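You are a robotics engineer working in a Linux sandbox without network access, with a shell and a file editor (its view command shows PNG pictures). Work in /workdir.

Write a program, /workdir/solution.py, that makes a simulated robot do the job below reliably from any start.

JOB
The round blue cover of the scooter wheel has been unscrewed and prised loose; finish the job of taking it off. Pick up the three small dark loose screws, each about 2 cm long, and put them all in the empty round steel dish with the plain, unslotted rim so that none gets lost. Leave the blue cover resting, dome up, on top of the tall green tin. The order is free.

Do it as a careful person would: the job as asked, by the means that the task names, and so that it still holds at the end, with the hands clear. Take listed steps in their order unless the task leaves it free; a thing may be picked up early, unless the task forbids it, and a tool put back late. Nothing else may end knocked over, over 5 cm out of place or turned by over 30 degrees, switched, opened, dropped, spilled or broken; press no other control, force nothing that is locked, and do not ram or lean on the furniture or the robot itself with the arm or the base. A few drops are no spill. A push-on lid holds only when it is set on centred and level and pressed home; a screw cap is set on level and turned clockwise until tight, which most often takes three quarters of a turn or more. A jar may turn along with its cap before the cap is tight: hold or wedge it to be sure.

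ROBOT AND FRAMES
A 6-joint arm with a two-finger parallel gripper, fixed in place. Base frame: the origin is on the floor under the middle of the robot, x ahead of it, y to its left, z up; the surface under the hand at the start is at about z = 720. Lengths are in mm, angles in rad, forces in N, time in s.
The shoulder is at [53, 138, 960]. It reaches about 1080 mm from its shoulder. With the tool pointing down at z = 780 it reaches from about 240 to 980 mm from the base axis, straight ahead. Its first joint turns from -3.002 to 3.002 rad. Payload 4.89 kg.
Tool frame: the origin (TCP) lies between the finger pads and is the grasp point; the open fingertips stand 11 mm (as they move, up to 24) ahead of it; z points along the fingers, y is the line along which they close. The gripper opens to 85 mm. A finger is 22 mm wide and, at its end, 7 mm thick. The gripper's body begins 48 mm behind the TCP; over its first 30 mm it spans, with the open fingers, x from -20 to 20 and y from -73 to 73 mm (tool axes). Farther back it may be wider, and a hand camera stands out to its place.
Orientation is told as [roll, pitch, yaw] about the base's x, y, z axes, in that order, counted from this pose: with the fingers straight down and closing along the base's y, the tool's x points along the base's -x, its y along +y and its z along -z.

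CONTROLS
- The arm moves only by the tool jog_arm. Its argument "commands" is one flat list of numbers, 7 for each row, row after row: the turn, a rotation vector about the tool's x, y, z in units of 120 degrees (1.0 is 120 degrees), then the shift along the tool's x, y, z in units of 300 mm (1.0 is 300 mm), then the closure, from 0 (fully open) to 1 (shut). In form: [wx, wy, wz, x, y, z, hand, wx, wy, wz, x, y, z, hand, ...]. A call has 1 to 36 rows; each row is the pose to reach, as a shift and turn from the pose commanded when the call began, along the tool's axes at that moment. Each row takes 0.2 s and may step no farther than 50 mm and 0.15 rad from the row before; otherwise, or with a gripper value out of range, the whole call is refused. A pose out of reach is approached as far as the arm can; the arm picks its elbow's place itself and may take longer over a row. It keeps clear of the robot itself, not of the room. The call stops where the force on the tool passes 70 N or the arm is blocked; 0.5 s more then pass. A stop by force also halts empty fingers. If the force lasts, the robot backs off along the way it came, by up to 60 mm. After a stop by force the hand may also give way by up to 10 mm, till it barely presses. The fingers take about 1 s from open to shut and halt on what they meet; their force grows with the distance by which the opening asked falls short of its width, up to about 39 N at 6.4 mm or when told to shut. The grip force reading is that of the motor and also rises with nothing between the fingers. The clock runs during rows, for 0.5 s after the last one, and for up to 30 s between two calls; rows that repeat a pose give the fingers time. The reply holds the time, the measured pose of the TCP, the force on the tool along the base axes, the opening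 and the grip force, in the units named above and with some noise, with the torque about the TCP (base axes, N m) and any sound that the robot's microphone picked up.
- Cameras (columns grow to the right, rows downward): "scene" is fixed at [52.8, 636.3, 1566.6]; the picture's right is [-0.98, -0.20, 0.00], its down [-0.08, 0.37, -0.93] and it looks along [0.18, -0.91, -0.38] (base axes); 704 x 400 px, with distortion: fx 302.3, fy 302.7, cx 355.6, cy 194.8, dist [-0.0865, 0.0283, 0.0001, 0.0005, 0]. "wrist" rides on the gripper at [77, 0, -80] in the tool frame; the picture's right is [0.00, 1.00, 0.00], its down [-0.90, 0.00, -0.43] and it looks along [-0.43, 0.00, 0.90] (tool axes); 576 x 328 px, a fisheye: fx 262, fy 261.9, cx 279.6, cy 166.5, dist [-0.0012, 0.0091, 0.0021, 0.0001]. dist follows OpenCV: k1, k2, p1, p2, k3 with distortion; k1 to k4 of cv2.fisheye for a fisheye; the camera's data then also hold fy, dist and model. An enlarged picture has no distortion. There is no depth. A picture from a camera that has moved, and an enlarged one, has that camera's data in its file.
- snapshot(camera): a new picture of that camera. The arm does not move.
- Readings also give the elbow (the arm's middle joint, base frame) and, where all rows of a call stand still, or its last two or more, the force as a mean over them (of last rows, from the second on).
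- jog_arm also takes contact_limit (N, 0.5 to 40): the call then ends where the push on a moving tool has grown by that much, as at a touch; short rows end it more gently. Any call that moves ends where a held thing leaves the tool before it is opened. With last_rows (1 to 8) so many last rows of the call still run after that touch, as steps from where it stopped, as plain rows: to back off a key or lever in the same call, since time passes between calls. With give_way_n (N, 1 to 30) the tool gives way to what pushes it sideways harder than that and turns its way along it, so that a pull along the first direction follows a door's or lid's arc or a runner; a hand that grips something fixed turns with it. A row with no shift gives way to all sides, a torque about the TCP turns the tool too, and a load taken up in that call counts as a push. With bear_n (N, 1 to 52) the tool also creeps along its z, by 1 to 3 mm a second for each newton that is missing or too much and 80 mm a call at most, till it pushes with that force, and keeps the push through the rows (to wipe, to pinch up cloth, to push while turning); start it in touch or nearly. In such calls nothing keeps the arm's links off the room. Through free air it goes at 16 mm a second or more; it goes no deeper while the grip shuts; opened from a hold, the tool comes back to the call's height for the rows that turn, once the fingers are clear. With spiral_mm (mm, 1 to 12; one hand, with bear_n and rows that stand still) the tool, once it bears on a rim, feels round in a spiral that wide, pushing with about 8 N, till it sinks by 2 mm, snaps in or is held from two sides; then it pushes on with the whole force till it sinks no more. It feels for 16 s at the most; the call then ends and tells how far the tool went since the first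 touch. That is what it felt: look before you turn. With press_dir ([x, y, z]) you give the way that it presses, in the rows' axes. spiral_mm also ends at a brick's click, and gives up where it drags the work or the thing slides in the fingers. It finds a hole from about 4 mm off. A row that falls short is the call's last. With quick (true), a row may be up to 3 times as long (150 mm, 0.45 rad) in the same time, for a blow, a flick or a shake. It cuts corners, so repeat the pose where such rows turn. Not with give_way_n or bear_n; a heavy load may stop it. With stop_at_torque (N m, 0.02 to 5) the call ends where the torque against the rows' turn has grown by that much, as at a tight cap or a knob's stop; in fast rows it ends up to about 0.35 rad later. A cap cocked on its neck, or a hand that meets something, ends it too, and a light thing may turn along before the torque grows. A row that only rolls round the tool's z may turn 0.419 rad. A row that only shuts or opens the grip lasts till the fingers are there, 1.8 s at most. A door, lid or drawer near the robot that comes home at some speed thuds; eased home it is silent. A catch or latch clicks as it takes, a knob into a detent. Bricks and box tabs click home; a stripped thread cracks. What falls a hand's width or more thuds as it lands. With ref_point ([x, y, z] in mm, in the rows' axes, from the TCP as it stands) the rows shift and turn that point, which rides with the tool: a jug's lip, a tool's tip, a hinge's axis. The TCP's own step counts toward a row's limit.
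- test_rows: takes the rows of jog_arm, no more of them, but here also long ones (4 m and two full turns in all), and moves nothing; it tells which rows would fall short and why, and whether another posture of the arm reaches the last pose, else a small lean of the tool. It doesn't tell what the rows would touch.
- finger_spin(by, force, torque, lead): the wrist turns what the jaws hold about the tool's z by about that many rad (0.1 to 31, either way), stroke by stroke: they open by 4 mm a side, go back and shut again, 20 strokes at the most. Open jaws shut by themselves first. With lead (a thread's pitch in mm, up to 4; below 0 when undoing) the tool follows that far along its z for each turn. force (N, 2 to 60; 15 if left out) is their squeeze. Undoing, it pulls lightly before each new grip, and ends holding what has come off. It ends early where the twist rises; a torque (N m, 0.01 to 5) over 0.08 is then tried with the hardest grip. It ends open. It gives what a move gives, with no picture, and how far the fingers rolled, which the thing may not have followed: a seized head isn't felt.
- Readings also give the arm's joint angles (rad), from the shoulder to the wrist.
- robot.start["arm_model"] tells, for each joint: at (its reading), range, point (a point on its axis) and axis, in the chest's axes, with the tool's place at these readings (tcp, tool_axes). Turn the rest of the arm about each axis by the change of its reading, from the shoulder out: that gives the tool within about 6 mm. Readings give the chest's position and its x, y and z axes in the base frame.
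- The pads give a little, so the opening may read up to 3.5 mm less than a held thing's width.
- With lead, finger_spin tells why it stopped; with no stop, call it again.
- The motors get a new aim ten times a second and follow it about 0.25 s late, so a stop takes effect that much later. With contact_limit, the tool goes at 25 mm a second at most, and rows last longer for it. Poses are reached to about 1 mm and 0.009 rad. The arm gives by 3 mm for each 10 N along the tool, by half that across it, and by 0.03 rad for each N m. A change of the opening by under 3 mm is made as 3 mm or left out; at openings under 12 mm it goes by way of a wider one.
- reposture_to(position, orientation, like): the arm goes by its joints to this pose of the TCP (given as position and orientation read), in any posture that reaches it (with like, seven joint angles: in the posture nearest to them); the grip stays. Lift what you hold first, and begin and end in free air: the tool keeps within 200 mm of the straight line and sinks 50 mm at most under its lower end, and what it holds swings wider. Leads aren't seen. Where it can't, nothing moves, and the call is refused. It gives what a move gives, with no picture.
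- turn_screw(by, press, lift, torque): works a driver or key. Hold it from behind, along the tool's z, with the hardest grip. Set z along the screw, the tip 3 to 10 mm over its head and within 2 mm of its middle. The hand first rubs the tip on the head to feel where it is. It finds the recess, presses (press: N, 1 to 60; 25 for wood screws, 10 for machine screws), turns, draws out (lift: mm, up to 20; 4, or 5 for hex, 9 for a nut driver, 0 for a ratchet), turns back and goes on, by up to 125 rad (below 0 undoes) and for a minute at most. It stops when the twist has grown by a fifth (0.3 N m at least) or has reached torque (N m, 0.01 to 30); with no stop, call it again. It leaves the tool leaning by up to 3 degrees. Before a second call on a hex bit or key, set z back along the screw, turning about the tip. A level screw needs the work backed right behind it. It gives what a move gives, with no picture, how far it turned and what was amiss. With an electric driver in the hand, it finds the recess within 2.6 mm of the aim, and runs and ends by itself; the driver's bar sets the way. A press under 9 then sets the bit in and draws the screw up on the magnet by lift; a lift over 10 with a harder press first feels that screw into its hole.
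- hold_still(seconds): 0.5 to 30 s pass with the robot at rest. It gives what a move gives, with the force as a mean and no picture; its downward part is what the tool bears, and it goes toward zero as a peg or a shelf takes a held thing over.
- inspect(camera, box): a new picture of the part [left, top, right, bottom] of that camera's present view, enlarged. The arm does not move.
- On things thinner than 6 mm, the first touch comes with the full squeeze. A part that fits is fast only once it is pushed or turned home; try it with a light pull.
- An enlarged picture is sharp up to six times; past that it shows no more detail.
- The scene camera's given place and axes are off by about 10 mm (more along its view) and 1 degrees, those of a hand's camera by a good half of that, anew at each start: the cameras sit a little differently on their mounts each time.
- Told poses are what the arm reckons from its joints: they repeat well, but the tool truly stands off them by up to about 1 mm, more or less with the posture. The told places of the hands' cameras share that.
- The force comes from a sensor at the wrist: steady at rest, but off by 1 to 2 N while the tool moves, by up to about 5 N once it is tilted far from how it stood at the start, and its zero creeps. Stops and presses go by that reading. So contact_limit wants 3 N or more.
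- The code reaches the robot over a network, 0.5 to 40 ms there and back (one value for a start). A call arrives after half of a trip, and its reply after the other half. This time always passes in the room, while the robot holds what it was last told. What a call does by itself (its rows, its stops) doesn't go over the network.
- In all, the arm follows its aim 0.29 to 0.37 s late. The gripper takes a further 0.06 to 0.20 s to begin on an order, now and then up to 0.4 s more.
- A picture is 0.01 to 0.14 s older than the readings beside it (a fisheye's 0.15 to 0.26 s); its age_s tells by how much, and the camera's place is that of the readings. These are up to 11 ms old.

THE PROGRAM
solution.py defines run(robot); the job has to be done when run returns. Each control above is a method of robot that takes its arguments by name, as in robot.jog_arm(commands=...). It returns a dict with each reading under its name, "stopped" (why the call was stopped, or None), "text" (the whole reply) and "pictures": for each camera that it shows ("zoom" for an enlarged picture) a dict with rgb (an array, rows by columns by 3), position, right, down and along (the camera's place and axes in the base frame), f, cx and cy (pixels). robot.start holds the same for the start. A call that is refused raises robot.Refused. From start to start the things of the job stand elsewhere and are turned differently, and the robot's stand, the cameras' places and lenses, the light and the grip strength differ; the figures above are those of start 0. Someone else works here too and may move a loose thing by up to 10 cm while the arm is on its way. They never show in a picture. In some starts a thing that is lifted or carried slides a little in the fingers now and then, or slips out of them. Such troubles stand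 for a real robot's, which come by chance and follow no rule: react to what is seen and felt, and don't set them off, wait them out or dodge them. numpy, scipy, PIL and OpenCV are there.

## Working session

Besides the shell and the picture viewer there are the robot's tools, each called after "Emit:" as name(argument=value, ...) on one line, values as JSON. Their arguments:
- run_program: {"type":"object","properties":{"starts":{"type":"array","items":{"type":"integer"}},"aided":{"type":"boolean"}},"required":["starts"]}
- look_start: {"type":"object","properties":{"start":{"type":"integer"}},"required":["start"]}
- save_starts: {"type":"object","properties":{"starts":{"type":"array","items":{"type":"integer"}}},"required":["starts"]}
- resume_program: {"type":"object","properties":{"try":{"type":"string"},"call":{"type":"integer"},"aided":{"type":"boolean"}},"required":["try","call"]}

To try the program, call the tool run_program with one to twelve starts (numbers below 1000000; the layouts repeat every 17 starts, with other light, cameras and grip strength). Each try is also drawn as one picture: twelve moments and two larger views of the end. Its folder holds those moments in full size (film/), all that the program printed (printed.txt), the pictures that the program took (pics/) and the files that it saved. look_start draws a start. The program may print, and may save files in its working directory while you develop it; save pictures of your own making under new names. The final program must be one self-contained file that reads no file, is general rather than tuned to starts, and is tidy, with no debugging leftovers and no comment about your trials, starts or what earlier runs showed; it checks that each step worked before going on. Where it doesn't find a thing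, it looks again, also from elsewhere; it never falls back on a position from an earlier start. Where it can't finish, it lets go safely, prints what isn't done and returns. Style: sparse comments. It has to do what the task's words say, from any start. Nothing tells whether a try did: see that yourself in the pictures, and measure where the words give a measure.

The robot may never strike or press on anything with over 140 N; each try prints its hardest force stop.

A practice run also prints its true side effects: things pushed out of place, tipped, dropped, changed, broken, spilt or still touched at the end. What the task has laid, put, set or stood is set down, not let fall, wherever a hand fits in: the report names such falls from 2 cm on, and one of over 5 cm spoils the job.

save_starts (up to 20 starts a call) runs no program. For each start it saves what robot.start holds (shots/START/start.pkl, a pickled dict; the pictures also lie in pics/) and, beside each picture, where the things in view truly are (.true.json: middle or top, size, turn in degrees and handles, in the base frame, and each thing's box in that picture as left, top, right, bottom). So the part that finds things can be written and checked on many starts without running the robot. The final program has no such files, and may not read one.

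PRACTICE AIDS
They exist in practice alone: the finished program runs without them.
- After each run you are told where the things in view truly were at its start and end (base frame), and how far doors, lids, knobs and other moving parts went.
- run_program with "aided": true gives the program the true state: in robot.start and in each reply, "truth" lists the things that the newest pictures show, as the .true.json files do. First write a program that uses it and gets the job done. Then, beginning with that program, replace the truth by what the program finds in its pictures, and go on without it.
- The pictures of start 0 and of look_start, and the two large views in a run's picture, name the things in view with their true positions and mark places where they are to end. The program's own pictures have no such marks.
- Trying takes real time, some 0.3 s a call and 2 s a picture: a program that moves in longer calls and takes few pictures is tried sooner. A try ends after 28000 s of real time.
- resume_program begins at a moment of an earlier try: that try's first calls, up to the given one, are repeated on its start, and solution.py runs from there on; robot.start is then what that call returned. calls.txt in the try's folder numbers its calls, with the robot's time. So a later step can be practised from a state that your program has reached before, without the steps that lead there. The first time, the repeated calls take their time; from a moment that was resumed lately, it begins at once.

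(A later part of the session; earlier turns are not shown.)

Emit:
run_program(starts=[68,69,70,71,72,74,77,78,81,83], aided=true)

```text
start 68: the program ran to its end; ended at 591 s after 338 calls; force stops 0; side effects: screw was dropped, not set down; picture: runs/022_start68/film.png
truly, at the start (base frame, mm): cover screw middle [908.0, -9.0, 860.0], turned 138.0 degrees; steel parts dish middle [649.0, -28.0, 741.0], turned -17.0 degrees; cover screw middle [897.0, 60.0, 860.0], turned -153.0 degrees; cover screw middle [838.0, 124.0, 860.0], turned -54.0 degrees; wheel cover middle [500.0, -290.0, 824.0], turned -90.0 degrees; grease tin middle [510.0, -752.0, 809.0], turned -175.0 degrees; scooter wheel middle [620.0, -350.0, 767.0], turned -90.0 degrees; screwdriver middle [874.0, -185.0, 865.0], turned 6.0 degrees
truly, at the end (base frame, mm): cover screw middle [681.0, -30.0, 739.0], turned 78.0 degrees; steel parts dish middle [649.0, -28.0, 741.0], turned -17.0 degrees; cover screw middle [739.0, -26.0, 725.0], turned 176.0 degrees; cover screw middle [794.0, 63.0, 725.0], turned 165.0 degrees; wheel cover middle [500.0, -290.0, 824.0], turned -90.0 degrees; wire brush middle [1019.0, -41.0, 858.0], turned -118.0 degrees; spark plug middle [791.0, 301.0, 926.0], turned -90.0 degrees; screwdriver middle [874.0, -185.0, 865.0], turned 6.0 degrees; scooter fork middle [1117.0, -39.0, 902.0], turned -90.0 degrees
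Not done: only 1 of 3 screws are in the dish.
Not done: the cover is not resting on the green tin.

start 69: the program ran to its end; ended at 447 s after 248 calls; force stops 3, the hardest at 70 N; side effects: none; picture: runs/022_start69/film.png
truly, at the start (base frame, mm): steel parts dish middle [569.0, 51.0, 741.0], turned 177.0 degrees; wheel cover middle [500.0, -290.0, 824.0], turned -90.0 degrees; grease tin middle [511.0, -729.0, 809.0], turned 96.0 degrees
truly, at the end (base frame, mm): cover screw middle [543.0, 31.0, 739.0], turned -31.0 degrees; steel parts dish middle [569.0, 51.0, 741.0], turned 177.0 degrees; cover screw middle [600.0, 50.0, 739.0], turned 100.0 degrees; cover screw middle [561.0, 77.0, 739.0], turned 69.0 degrees; wheel cover middle [500.0, -290.0, 824.0], turned -90.0 degrees; grease tin middle [511.0, -729.0, 809.0], turned 96.0 degrees; spark plug middle [776.0, 290.0, 920.0], turned -91.0 degrees; scooter wheel middle [620.0, -350.0, 767.0], turned -90.0 degrees
Not done: the cover is not resting on the green tin.

start 70: the program ran to its end; ended at 326 s after 192 calls; force stops 0; side effects: none; picture: runs/022_start70/film.png
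truly, at the start (base frame, mm): cover screw middle [849.0, 143.0, 860.0], turned 157.0 degrees; steel parts dish middle [578.0, -19.0, 741.0], turned 87.0 degrees; cover screw middle [906.0, -40.0, 860.0], turned -39.0 degrees; wheel cover middle [500.0, -290.0, 824.0], turned -90.0 degrees; grease tin middle [549.0, -753.0, 809.0], turned -1.0 degrees; screwdriver middle [874.0, -185.0, 865.0], turned 6.0 degrees; scooter wheel middle [620.0, -350.0, 767.0], turned -90.0 degrees
truly, at the end (base frame, mm): cover screw middle [552.0, -18.0, 739.0], turned -75.0 degrees; steel parts dish middle [578.0, -19.0, 741.0], turned 87.0 degrees; cover screw middle [611.0, -20.0, 739.0], turned 77.0 degrees; cover screw middle [567.0, -48.0, 744.0], turned -83.0 degrees; wheel cover middle [500.0, -290.0, 824.0], turned -90.0 degrees; grease tin middle [549.0, -753.0, 809.0], turned -1.0 degrees; scooter wheel middle [620.0, -350.0, 767.0], turned -90.0 degrees; screwdriver middle [874.0, -185.0, 865.0], turned 6.0 degrees; spark plug middle [791.0, 301.0, 926.0], turned -90.0 degrees
truly, parts that move: wheel axle turns from 0 (shut) to 360 (open) degrees: 0 at the start, 0 to 0 on the way, 0 at the end
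Not done: the cover is not resting on the green tin.

start 71: the program ran to its end; ended at 388 s after 223 calls; force stops 0; side effects: none; picture: runs/022_start71/film.png
truly, at the start (base frame, mm): steel parts dish middle [741.0, -1.0, 741.0], turned 24.0 degrees; wheel cover middle [500.0, -340.0, 824.0], turned -90.0 degrees; grease tin middle [505.0, -755.0, 809.0], turned -92.0 degrees; spark plug middle [791.0, 251.0, 926.0], turned -90.0 degrees
truly, at the end (base frame, mm): cover screw middle [727.0, 28.0, 739.0], turned -101.0 degrees; steel parts dish middle [741.0, -1.0, 741.0], turned 24.0 degrees; cover screw middle [770.0, -1.0, 744.0], turned -115.0 degrees; cover screw middle [714.0, -19.0, 739.0], turned -84.0 degrees; wheel cover middle [500.0, -340.0, 824.0], turned -90.0 degrees; grease tin middle [505.0, -755.0, 809.0], turned -92.0 degrees; spark plug middle [791.0, 251.0, 926.0], turned -90.0 degrees; screwdriver middle [874.0, -235.0, 865.0], turned 6.0 degrees; wire brush middle [1019.0, -91.0, 858.0], turned -118.0 degrees
truly, parts that move: wheel axle turns from 0 (shut) to 360 (open) degrees: 0 at the start, 0 to 0 on the way, 0 at the end
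Not done: the cover is not resting on the green tin.

start 72: the program ran to its end; ended at 202 s after 121 calls; force stops 0; side effects: none; picture: runs/022_start72/film.png
truly, at the start (base frame, mm): cover screw middle [869.0, 27.0, 860.0], turned 151.0 degrees; steel parts dish middle [739.0, 76.0, 741.0], turned -174.0 degrees; cover screw middle [901.0, 51.0, 860.0], turned 117.0 degrees; wheel cover middle [500.0, -290.0, 824.0], turned -90.0 degrees; grease tin middle [507.0, -672.0, 809.0], turned 179.0 degrees; spark plug middle [791.0, 301.0, 926.0], turned -90.0 degrees
truly, at the end (base frame, mm): cover screw middle [703.0, 82.0, 744.0], turned 6.0 degrees; steel parts dish middle [739.0, 76.0, 741.0], turned -174.0 degrees; cover screw middle [768.0, 65.0, 739.0], turned 97.0 degrees; cover screw middle [731.0, 105.0, 739.0], turned -79.0 degrees; wheel cover middle [500.0, -290.0, 824.0], turned -90.0 degrees; grease tin middle [507.0, -672.0, 809.0], turned 179.0 degrees; spark plug middle [791.0, 301.0, 926.0], turned -90.0 degrees; wire brush middle [1019.0, -41.0, 858.0], turned -118.0 degrees; screwdriver middle [874.0, -185.0, 865.0], turned 6.0 degrees
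truly, parts that move: wheel axle turns from 0 (shut) to 360 (open) degrees: 0 at the start, 0 to 0 on the way, 0 at the end
Not done: the cover is not resting on the green tin.

start 74: the program ran to its end; ended at 310 s after 179 calls; force stops 0; side effects: none; picture: runs/022_start74/film.png
truly, at the start (base frame, mm): cover screw middle [909.0, 101.0, 860.0], turned 148.0 degrees; steel parts dish middle [535.0, 33.0, 741.0], turned 78.0 degrees; cover screw middle [834.0, 120.0, 860.0], turned -133.0 degrees; cover screw middle [855.0, 72.0, 860.0], turned 110.0 degrees; wheel cover middle [500.0, -340.0, 824.0], turned -90.0 degrees; grease tin middle [550.0, -750.0, 809.0], turned -90.0 degrees; spark plug middle [791.0, 251.0, 926.0], turned -90.0 degrees; old engine middle [836.0, 444.0, 852.0], turned -90.0 degrees
truly, at the end (base frame, mm): cover screw middle [567.0, 33.0, 739.0], turned 98.0 degrees; steel parts dish middle [535.0, 33.0, 741.0], turned 78.0 degrees; cover screw middle [525.0, 61.0, 744.0], turned -170.0 degrees; cover screw middle [488.0, 14.0, 739.0], turned 45.0 degrees; wheel cover middle [500.0, -340.0, 824.0], turned -90.0 degrees; grease tin middle [550.0, -750.0, 809.0], turned -90.0 degrees; spark plug middle [791.0, 251.0, 926.0], turned -90.0 degrees
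truly, parts that move: wheel axle turns from 0 (shut) to 360 (open) degrees: 0 at the start, 0 to 0 on the way, 0 at the end
Not done: the cover is not resting on the green tin.

start 77: the program ran to its end; ended at 274 s after 154 calls; force stops 0; side effects: none; picture: runs/022_start77/film.png
truly, at the start (base frame, mm): steel parts dish middle [710.0, -62.0, 741.0], turned -7.0 degrees; wheel cover middle [450.0, -340.0, 824.0], turned -90.0 degrees; grease tin middle [498.0, -768.0, 809.0], turned 177.0 degrees; scooter wheel middle [570.0, -400.0, 767.0], turned -90.0 degrees
truly, at the end (base frame, mm): cover screw middle [707.0, -27.0, 739.0], turned 128.0 degrees; steel parts dish middle [710.0, -62.0, 741.0], turned -7.0 degrees; cover screw middle [677.0, -63.0, 744.0], turned -136.0 degrees; cover screw middle [742.0, -62.0, 739.0], turned -87.0 degrees; wheel cover middle [450.0, -340.0, 824.0], turned -90.0 degrees; grease tin middle [498.0, -768.0, 809.0], turned 177.0 degrees; screwdriver middle [824.0, -235.0, 865.0], turned 6.0 degrees; spark plug middle [741.0, 251.0, 926.0], turned -90.0 degrees; wire brush middle [969.0, -91.0, 858.0], turned -118.0 degrees; scooter wheel middle [570.0, -400.0, 767.0], turned -90.0 degrees; scooter fork middle [1067.0, -88.0, 902.0], turned -90.0 degrees
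Not done: the cover is not resting on the green tin.

start 78: the program ran to its end; ended at 471 s after 261 calls; force stops 12, the hardest at 70 N; side effects: none; picture: runs/022_start78/film.png
truly, at the start (base frame, mm): steel parts dish middle [621.0, -19.0, 741.0], turned 167.0 degrees; wheel cover middle [550.0, -340.0, 824.0], turned -90.0 degrees; grease tin middle [578.0, -764.0, 809.0], turned -160.0 degrees; spark plug middle [841.0, 251.0, 926.0], turned -90.0 degrees
truly, at the end (base frame, mm): steel parts dish middle [621.0, -19.0, 741.0], turned 167.0 degrees; cover screw middle [871.0, 35.0, 725.0], turned -120.0 degrees; cover screw middle [895.0, 97.0, 855.0], turned -112.0 degrees; wheel cover middle [550.0, -340.0, 824.0], turned -90.0 degrees; grease tin middle [578.0, -764.0, 809.0], turned -160.0 degrees; wire brush middle [1069.0, -91.0, 858.0], turned -118.0 degrees; spark plug middle [841.0, 251.0, 926.0], turned -90.0 degrees; screwdriver middle [924.0, -235.0, 865.0], turned 6.0 degrees; scooter fork middle [1167.0, -88.0, 902.0], turned -90.0 degrees; scooter wheel middle [670.0, -400.0, 767.0], turned -90.0 degrees
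Not done: only 0 of 3 screws are in the dish.
Not done: the cover is not resting on the green tin.

start 81: the program ran to its end; ended at 547 s after 323 calls; force stops 4, the hardest at 70 N; side effects: screw was dropped, not set down; picture: runs/022_start81/film.png
truly, at the start (base frame, mm): steel parts dish middle [707.0, 115.0, 741.0], turned -71.0 degrees; wheel cover middle [500.0, -240.0, 824.0], turned -90.0 degrees; grease tin middle [528.0, -648.0, 809.0], turned 0.0 degrees; scooter wheel middle [620.0, -300.0, 767.0], turned -90.0 degrees; screwdriver middle [874.0, -135.0, 865.0], turned 6.0 degrees; hammer middle [935.0, -377.0, 861.0], turned -93.0 degrees
truly, at the end (base frame, mm): cover screw middle [829.0, 106.0, 725.0], turned 103.0 degrees; steel parts dish middle [707.0, 115.0, 741.0], turned -71.0 degrees; cover screw middle [844.0, 142.0, 725.0], turned -25.0 degrees; cover screw middle [796.0, 146.0, 725.0], turned -177.0 degrees; wheel cover middle [500.0, -240.0, 824.0], turned -90.0 degrees; grease tin middle [528.0, -648.0, 809.0], turned 0.0 degrees; wire brush middle [1019.0, 9.0, 858.0], turned -118.0 degrees; spark plug middle [791.0, 351.0, 926.0], turned -90.0 degrees; screwdriver middle [874.0, -135.0, 865.0], turned 6.0 degrees; scooter fork middle [1117.0, 11.0, 902.0], turned -90.0 degrees; scooter wheel middle [620.0, -300.0, 767.0], turned -90.0 degrees
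truly, parts that move: wheel axle turns from 0 (shut) to 360 (open) degrees: 0 at the start, 0 to 0 on the way, 0 at the end
Not done: only 0 of 3 screws are in the dish.
Not done: the cover is not resting on the green tin.

start 83: the program ran to its end; ended at 482 s after 269 calls; force stops 0; side effects: screw was dropped, not set down; screw was dropped, not set down; picture: runs/022_start83/film.png
truly, at the start (base frame, mm): steel parts dish middle [555.0, 118.0, 741.0], turned 126.0 degrees; cover screw middle [844.0, 237.0, 860.0], turned 170.0 degrees; wheel cover middle [500.0, -240.0, 824.0], turned -90.0 degrees; grease tin middle [516.0, -649.0, 809.0], turned -91.0 degrees; scooter wheel middle [620.0, -300.0, 767.0], turned -90.0 degrees; screwdriver middle [874.0, -135.0, 865.0], turned 6.0 degrees
truly, at the end (base frame, mm): steel parts dish middle [555.0, 118.0, 741.0], turned 126.0 degrees; wheel cover middle [500.0, -240.0, 824.0], turned -90.0 degrees; grease tin middle [516.0, -649.0, 809.0], turned -91.0 degrees; clutch cover middle [606.0, -867.0, 740.0], turned -90.0 degrees; crankcase half middle [851.0, -785.0, 759.0], turned -90.0 degrees; brake drum middle [862.0, -591.0, 738.0], turned -90.0 degrees; clutch bell middle [609.0, -987.0, 740.0], turned -90.0 degrees; steel shim middle [697.0, -1043.0, 721.0], turned -90.0 degrees
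truly, parts that move: wheel axle turns from 0 (shut) to 360 (open) degrees: 0 at the start, 0 to 0 on the way, 0 at the end
Gave up a step: no other loose screw was found.
Not done: only 2 of 3 screws are in the dish.
Not done: the cover is not resting on the green tin.
```

```bash
cd /workdir && f(){ grep -vE " (dish|release|blue|green) " runs/022_start$1/notes.txt | cut -c1-165 | sed -E 's/stopped in row [0-9]+: //; s/; the commanded.*//' ; }; f 68 | head -75
```

```text
  25.6 #9 room [-3.0 -2.6 7.2 -0.0 0.0 0.0] 719.87 849.75 [620.3 -349.5 719.9] 444.37 2711
  25.6 #9 screws 849.75 (([837.7 124.8], 0.74), ([907.5 -8.4], 0.73), ([896.5 60.6], 0.72), ([989.1 -60.8], 0.52))
  55.1 #11 confirm [837.7 124.8 859.8] 0.74 [837.8 124.6 859.8] None 0.92
  55.1 #11 grasp [837.8 124.6 878.7] [0.000 0.000 -1.000] [0.049 0.999 0.000] (27.99, 11.00) inf 3.67
  60.2 #12 hover 0.92
  65.6 #12 closed [838.0 124.6 859.8] None 0.92 [-0.050 -0.050 0.043] 11.50
  69.3 #12 SOUND heard: thud
  69.3 #12 DROPPED [806.7 94.9 914.4]
  74.5 #14 screws 733.87 ()
  78.1 #15 screws 733.87 ()
  82.8 #16 screws 733.87 ()
  82.8 #16 stored 0 0
  91.9 #18 confirm [907.5 -8.4 859.8] 0.73 [907.9 -8.6 859.8] None 0.88
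  91.9 #18 grasp [907.9 -8.6 878.7] [0.000 0.000 -1.000] [0.009 1.000 0.000] (28.00, 11.00) inf 97.24
  96.3 #19 hover 0.87
 101.5 #19 closed [907.9 -8.6 859.8] None 0.86 [-0.500 0.650 0.443] 11.50
 105.8 #19 SOUND heard: thud
 105.8 #19 DROPPED [751.0 -21.3 913.5]
 110.4 #21 screws 733.87 ()
 113.8 #22 screws 733.87 ()
 118.8 #23 screws 733.87 ()
 118.8 #23 stored 0 0
 127.9 #25 confirm [896.5 60.6 859.8] 0.72 [896.9 60.7 859.8] None 0.90
 127.9 #25 grasp [896.9 60.7 878.7] [0.000 0.000 -1.000] [-0.068 0.998 0.000] (27.97, 11.00) inf 97.24
 132.2 #26 hover 0.92
 137.5 #26 closed [896.9 60.7 859.8] None 0.91 [-0.000 0.000 0.043] 11.50
 141.6 #26 SOUND heard: thud
 141.6 #26 DROPPED [812.9 26.6 913.7]
 146.6 #28 screws 733.87 ()
 150.1 #29 screws 733.87 ()
 154.9 #30 screws 733.87 ()
 154.9 #30 stored 0 0
 164.6 #33 screws 719.87 (([762.5 -19.6], 0.78), ([794.0 63.8], 0.52))
 175.0 #35 confirm [762.5 -19.6 724.5] 0.78 [762.5 -19.6 724.5] 2.95 0.74
 175.0 #35 grasp [756.5 -20.6 744.5] [0.000 0.000 -1.000] [-0.308 0.951 0.000] (31.76, 5.22) 10.11 7.69
 179.3 #36 hover 0.82
 184.6 #36 closed [762.5 -19.6 724.5] 2.95 0.77 [0.462 0.267 0.223] 12.00
 193.8 #37 set down True [-0.054 -0.244 0.287] 12.00
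 202.2 #39 screws 733.87 (([680.6 -29.1], 0.83))
 205.6 #40 screws 733.87 (([681.0 -29.4], 0.86))
 210.6 #41 screws 733.87 (([680.2 -29.2], 0.84))
 210.6 #41 stored 1 1
 230.3 #46 confirm [794.0 63.8 724.5] 0.52 [793.4 64.3 724.5] 1.91 0.70
 230.3 #46 grasp [796.8 65.5 745.6] [0.113 0.040 -0.993] [-0.330 0.944 0.000] (36.60, 4.65) 2.84 -3.14
 236.9 #47 hover 0.49
 239.9 #47 short [797.0 65.3 745.6] [797.2 65.1 762.6] the force on the tool changed by as much as was asked
 250.1 #50 screws 719.87 (([793.9 64.1], 0.54), ([738.6 -24.7], 0.48))
 270.0 #55 confirm [738.6 -24.7 724.5] 0.48 [738.5 -25.1 724.5] 4.64 0.74
 270.0 #55 grasp [742.1 -25.4 745.6] [0.119 -0.009 -0.993] [0.075 0.997 -0.000] (36.60, 4.65) 4.81 10.75
 275.9 #56 hover 0.21
 293.6 #61 confirm [793.9 64.1 724.5] 0.54 [793.2 64.3 724.5] 1.91 0.67
 293.6 #61 grasp [796.7 65.5 745.6] [0.113 0.040 -0.993] [-0.330 0.944 0.000] (36.60, 4.65) 2.94 -3.14
 300.1 #62 hover 0.49
 303.2 #62 short [796.8 65.3 745.6] [796.8 65.1 762.4] the force on the tool changed by as much as was asked
 313.4 #65 screws 719.87 (([793.8 64.1], 0.54), ([738.9 -24.5], 0.46))
 333.8 #70 confirm [738.9 -24.5 724.5] 0.46 [738.6 -25.1 724.5] 4.64 0.76
 333.8 #70 grasp [742.2 -25.4 745.6] [0.119 -0.009 -0.993] [0.075 0.997 -0.000] (36.60, 4.65) 4.86 11.02
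 339.8 #71 hover 0.21
 357.3 #76 confirm [793.8 64.1 724.5] 0.54 [793.6 64.0 724.5] 1.91 0.63
 357.3 #76 grasp [797.1 65.1 745.6] [0.113 0.040 -0.993] [-0.330 0.944 0.000] (36.60, 4.65) 2.48 7.00
 363.8 #77 hover 0.48
 367.0 #77 short [797.1 65.1 745.6] [797.2 64.8 762.7] the force on the tool changed by as much as was asked
 377.2 #80 screws 719.87 (([793.8 64.0], 0.52), ([738.5 -24.9], 0.47))
 397.3 #85 confirm [738.5 -24.9 724.5] 0.47 [738.2 -25.2 724.5] 4.64 0.76
 397.3 #85 grasp [741.8 -25.5 745.6] [0.119 -0.009 -0.993] [0.075 0.997 -0.000] (36.60, 4.65) 4.57 9.53
 403.5 #86 hover 0.20
 421.3 #91 confirm [793.8 64.0 724.5] 0.52 [793.1 64.4 724.5] 1.91 0.69
 421.3 #91 grasp [796.6 65.6 745.6] [0.113 0.040 -0.993] [-0.330 0.944 0.000] (36.60, 4.65) 3.06 -3.14
 427.6 #92 hover 0.50
 430.8 #92 short [796.6 65.4 745.6] [796.7 65.4 762.2] the force on the tool changed by as much as was asked
 440.8 #95 screws 719.87 (([793.9 64.2], 0.55), ([738.4 -24.9], 0.46))
 451.8 #97 confirm [738.4 -24.9 724.5] 0.46 [739.2 -24.6 724.5] 4.53 0.29
 469.1 #102 confirm [793.9 64.2 724.5] 0.55 [793.4 64.2 724.5] 1.91 0.71
 469.1 #102 grasp [796.9 65.4 745.6] [0.113 0.040 -0.993] [-0.330 0.944 0.000] (36.60, 4.65) 2.72 -3.14
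 475.6 #103 hover 0.48
```

```bash
cd /workdir && f(){ grep -E "DROPPED|short|grasp|closed|hover|confirm|stored" runs/022_start$1/notes.txt | cut -c1-175 | sed -E 's/stopped in row [0-9]+: //; s/; the commanded.*//; s/ +/ /g' ; }; echo 69; f 69 | sed -n '/DROPPED/,$p' | grep -B2 -A2 -E "short" | head -24; echo 78; f 78 | grep -E "DROPPED|short|grasp|confirm" | head -28; echo 81; f 81 | grep -E "DROPPED|short|grasp|hover" | sed -n '7,26p'; echo 83; f 83 | grep -E "DROPPED|confirm|stored"
```

```text
69
 221.8 #43 grasp [772.2 147.8 745.4] [-0.099 0.067 -0.993] [0.563 0.826 0.000] (36.60, 4.65) 2.07 4.70
 227.6 #44 hover 0.65
 230.3 #44 short [772.2 147.8 745.4] [772.5 147.5 773.1] the force on the tool changed by as much as was asked
 238.7 #46 confirm [785.4 122.7 724.2] 0.65 [785.3 122.7 724.2] 1.91 0.71
 238.7 #46 grasp [782.2 129.7 746.6] [0.205 -0.309 -0.929] [0.833 0.554 -0.000] (28.68, 4.00) 8.79 -2.41
 245.2 #47 hover 0.77
 246.5 #47 short [782.4 129.5 770.6] [780.1 133.2 783.2] the force on the tool passed its limit at 70 N (the readings are from after the stop); the c
 250.6 #47 closed [785.5 122.7 724.2] 1.83 0.67 [-0.235 -0.000 0.386] 11.70
 278.2 #52 stored 2 2
--
 297.6 #57 grasp [773.9 151.2 746.1] [0.118 0.022 -0.993] [-0.988 0.100 -0.115] (31.99, 2.96) 5.92 1.92
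 301.8 #58 hover 0.75
 303.1 #58 short [773.7 151.0 770.1] [772.0 150.5 783.0] the force on the tool passed its limit at 70 N (the readings are from after the stop); the c
 304.3 #58 short [773.7 151.0 746.1] [771.8 150.7 780.8] the force on the tool changed by as much as was asked
 316.4 #58 short [699.9 165.6 899.8] [711.4 164.7 908.8] None
 329.2 #60 short [783.7 381.8 962.3] [785.1 385.3 988.8] None
 332.8 #60 short [844.5 243.6 962.3] [842.1 237.9 943.4] None
 332.8 #60 confirm [896.1 348.8 724.2] 0.48 [887.1 339.8 729.6] None 0.00
 340.2 #62 confirm [774.7 145.2 724.2] 0.80 [774.8 145.7 724.2] 0.97 0.76
 340.2 #62 grasp [771.8 147.7 745.4] [-0.099 0.067 -0.993] [0.563 0.826 0.000] (36.60, 4.65) 2.47 4.70
 346.3 #63 hover 0.67
 349.2 #63 short [772.2 147.7 745.4] [772.9 147.4 773.1] the force on the tool changed by as much as was asked
 370.0 #68 confirm [774.7 145.4 724.2] 0.76 [774.8 145.9 724.2] 0.97 0.76
 370.0 #68 grasp [773.7 151.4 746.1] [0.118 0.022 -0.993] [0.988 -0.100 0.115] (31.99, 2.96) 6.09 1.92
78
 50.8 #11 confirm [950.1 111.2 859.4] 0.78 [950.0 111.8 859.4] None 0.87
 50.8 #11 grasp [948.5 111.7 879.5] [0.119 0.014 -0.993] [-0.117 0.993 0.000] (27.92, 10.76) inf 26.44
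 63.6 #12 DROPPED [894.5 87.7 914.0]
 87.4 #18 confirm [891.0 -72.9 859.4] 0.69 [890.9 -72.3 859.4] None 0.89
 87.4 #18 grasp [890.9 -72.3 878.3] [0.000 0.000 -1.000] [-0.115 0.993 0.000] (27.92, 11.00) inf 2.83
 100.5 #19 DROPPED [757.4 -43.1 912.9]
 123.0 #25 confirm [891.9 62.1 859.4] 0.64 [892.1 62.9 859.4] None 0.90
 123.0 #25 grasp [892.1 62.9 878.3] [0.000 0.000 -1.000] [-0.070 0.998 0.000] (27.97, 11.00) inf 6.06
 135.3 #26 DROPPED [850.9 48.9 913.5]
 167.5 #35 confirm [871.5 34.8 724.0] 0.72 [871.6 34.9 724.0] 5.57 0.81
 167.5 #35 grasp [872.9 32.8 746.3] [0.468 -0.232 -0.853] [0.444 0.896 0.000] (28.68, 3.67) 9.95 12.89
 174.1 #36 short [873.1 33.0 770.3] [862.0 38.9 792.6] the force on the tool passed its limit at 70 N (the readings are from after the stop); the c
 176.7 #36 short [873.1 33.0 746.3] [871.7 33.3 752.3] the force on the tool changed by as much as was asked
 182.3 #36 short [799.6 63.3 892.2] [807.1 67.0 897.5] None
 195.2 #40 confirm [871.5 35.0 724.0] 0.78 [871.6 35.3 724.0] 5.57 0.79
 195.2 #40 grasp [872.9 33.2 746.3] [0.468 -0.232 -0.853] [0.444 0.896 -0.000] (28.68, 3.67) 10.04 12.89
 202.7 #41 short [873.1 33.2 770.3] [863.3 37.9 787.3] the force on the tool passed its limit at 70 N (the readings are from after the stop); the c
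 203.6 #41 short [873.1 33.2 746.3] [863.2 38.2 787.4] the force on the tool changed by as much as was asked
 209.7 #41 short [799.1 63.9 892.1] [806.6 66.5 898.7] None
 223.4 #45 confirm [871.6 34.9 724.0] 0.74 [871.5 34.9 724.0] 5.57 0.80
 223.4 #45 grasp [872.8 32.8 746.3] [0.468 -0.232 -0.853] [0.444 0.896 0.000] (28.68, 3.67) 10.05 12.89
 229.9 #46 short [873.0 33.0 770.3] [865.0 36.3 784.5] the force on the tool passed its limit at 70 N (the readings are from after the stop); the c
 232.2 #46 short [873.0 33.0 746.3] [871.4 33.5 752.3] the force on the tool changed by as much as was asked
 238.1 #46 short [799.3 63.6 892.2] [806.9 66.4 898.5] None
 251.2 #50 confirm [871.4 34.7 724.0] 0.76 [871.7 35.0 724.0] 5.57 0.79
 251.2 #50 grasp [866.3 28.7 745.4] [0.430 0.500 -0.752] [-0.758 0.652 -0.000] (36.60, 3.43) 6.80 3.34
 255.0 #50 short [855.6 16.2 794.2] [846.9 7.7 816.6] the force on the tool passed its limit at 70 N (the readings are from after the stop); the c
 264.8 #50 short [799.4 63.4 892.2] [808.8 54.8 896.6] None
81
 104.0 #22 hover 0.92
 112.7 #22 DROPPED [795.6 134.9 913.5]
 144.8 #31 grasp [831.3 107.7 746.6] [0.512 0.103 -0.853] [-0.197 0.980 -0.000] (28.68, 3.67) 3.85 14.93
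 149.6 #32 hover 0.84
 152.8 #32 short [831.3 107.9 746.6] [831.7 107.5 754.9] the force on the tool changed by as much as was asked
 172.2 #37 grasp [855.5 170.7 874.4] [0.000 0.000 -1.000] [0.866 0.500 0.000] (28.00, 5.22) 110.72 7.57
 178.8 #38 hover 0.80
 187.3 #38 DROPPED [799.1 142.8 909.3]
 248.0 #55 grasp [831.7 106.9 746.6] [0.487 0.191 -0.853] [-0.365 0.931 -0.000] (28.00, 3.67) 2.38 5.30
 252.3 #55 short [819.5 102.1 797.9] [813.8 96.9 807.5] the force on the tool passed its limit at 70 N (the readings are from after the stop); the c
 287.2 #65 grasp [827.3 106.9 745.7] [0.659 -0.034 -0.752] [0.051 0.999 0.000] (31.74, 3.43) 8.86 9.84
 292.3 #66 hover 0.22
 320.4 #74 grasp [831.9 106.8 746.6] [0.487 0.191 -0.853] [-0.365 0.931 -0.000] (28.00, 3.67) 2.18 6.90
 324.5 #74 short [819.7 102.1 797.9] [813.7 96.1 807.9] the force on the tool passed its limit at 70 N (the readings are from after the stop); the c
 358.8 #84 grasp [827.6 106.8 745.7] [0.659 -0.034 -0.752] [0.051 0.999 0.000] (31.74, 3.43) 9.02 9.38
 364.1 #85 hover 0.18
 400.3 #95 grasp [827.7 106.8 745.7] [0.659 -0.034 -0.752] [0.051 0.999 0.000] (31.74, 3.43) 9.11 6.72
 405.6 #96 hover 0.18
 432.6 #104 grasp [827.5 106.9 745.7] [0.659 -0.034 -0.752] [0.051 0.999 0.000] (31.74, 3.43) 9.01 9.84
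 438.0 #105 hover 0.17
83
 55.6 #11 confirm [901.0 90.7 859.9] 0.65 [901.1 91.0 859.9] None 0.89
 70.1 #12 DROPPED [690.1 108.8 913.8]
 83.8 #16 stored 0 0
 93.5 #18 confirm [844.0 106.7 859.9] 0.64 [844.1 106.5 859.9] None 0.82
 107.5 #19 DROPPED [729.3 111.6 913.8]
 121.2 #23 stored 0 0
 130.6 #25 confirm [844.1 237.6 859.9] 0.54 [844.1 237.8 859.9] None 0.86
 144.8 #26 DROPPED [728.3 184.8 914.0]
 158.6 #30 stored 0 0
 179.4 #35 confirm [737.5 111.7 729.9] 0.65 [737.4 112.2 729.9] None 0.77
 216.4 #41 stored 1 1
 225.8 #43 confirm [699.9 224.3 724.5] 0.59 [699.6 224.6 724.5] 5.50 0.69
 265.2 #49 stored 2 2
 319.3 #64 confirm [990.4 -11.2 854.5] 0.49 [987.0 -8.4 854.5] 0.90 0.35
 329.0 #67 confirm [963.7 -93.5 854.5] 0.49 [961.0 -92.9 854.5] 4.08 0.46
 350.2 #73 confirm [908.5 -267.0 854.5] 0.49 [905.5 -266.0 854.5] 1.65 0.52
 359.6 #76 confirm [987.8 -116.2 854.5] 0.47 [988.4 -115.4 854.5] 1.72 0.55
```

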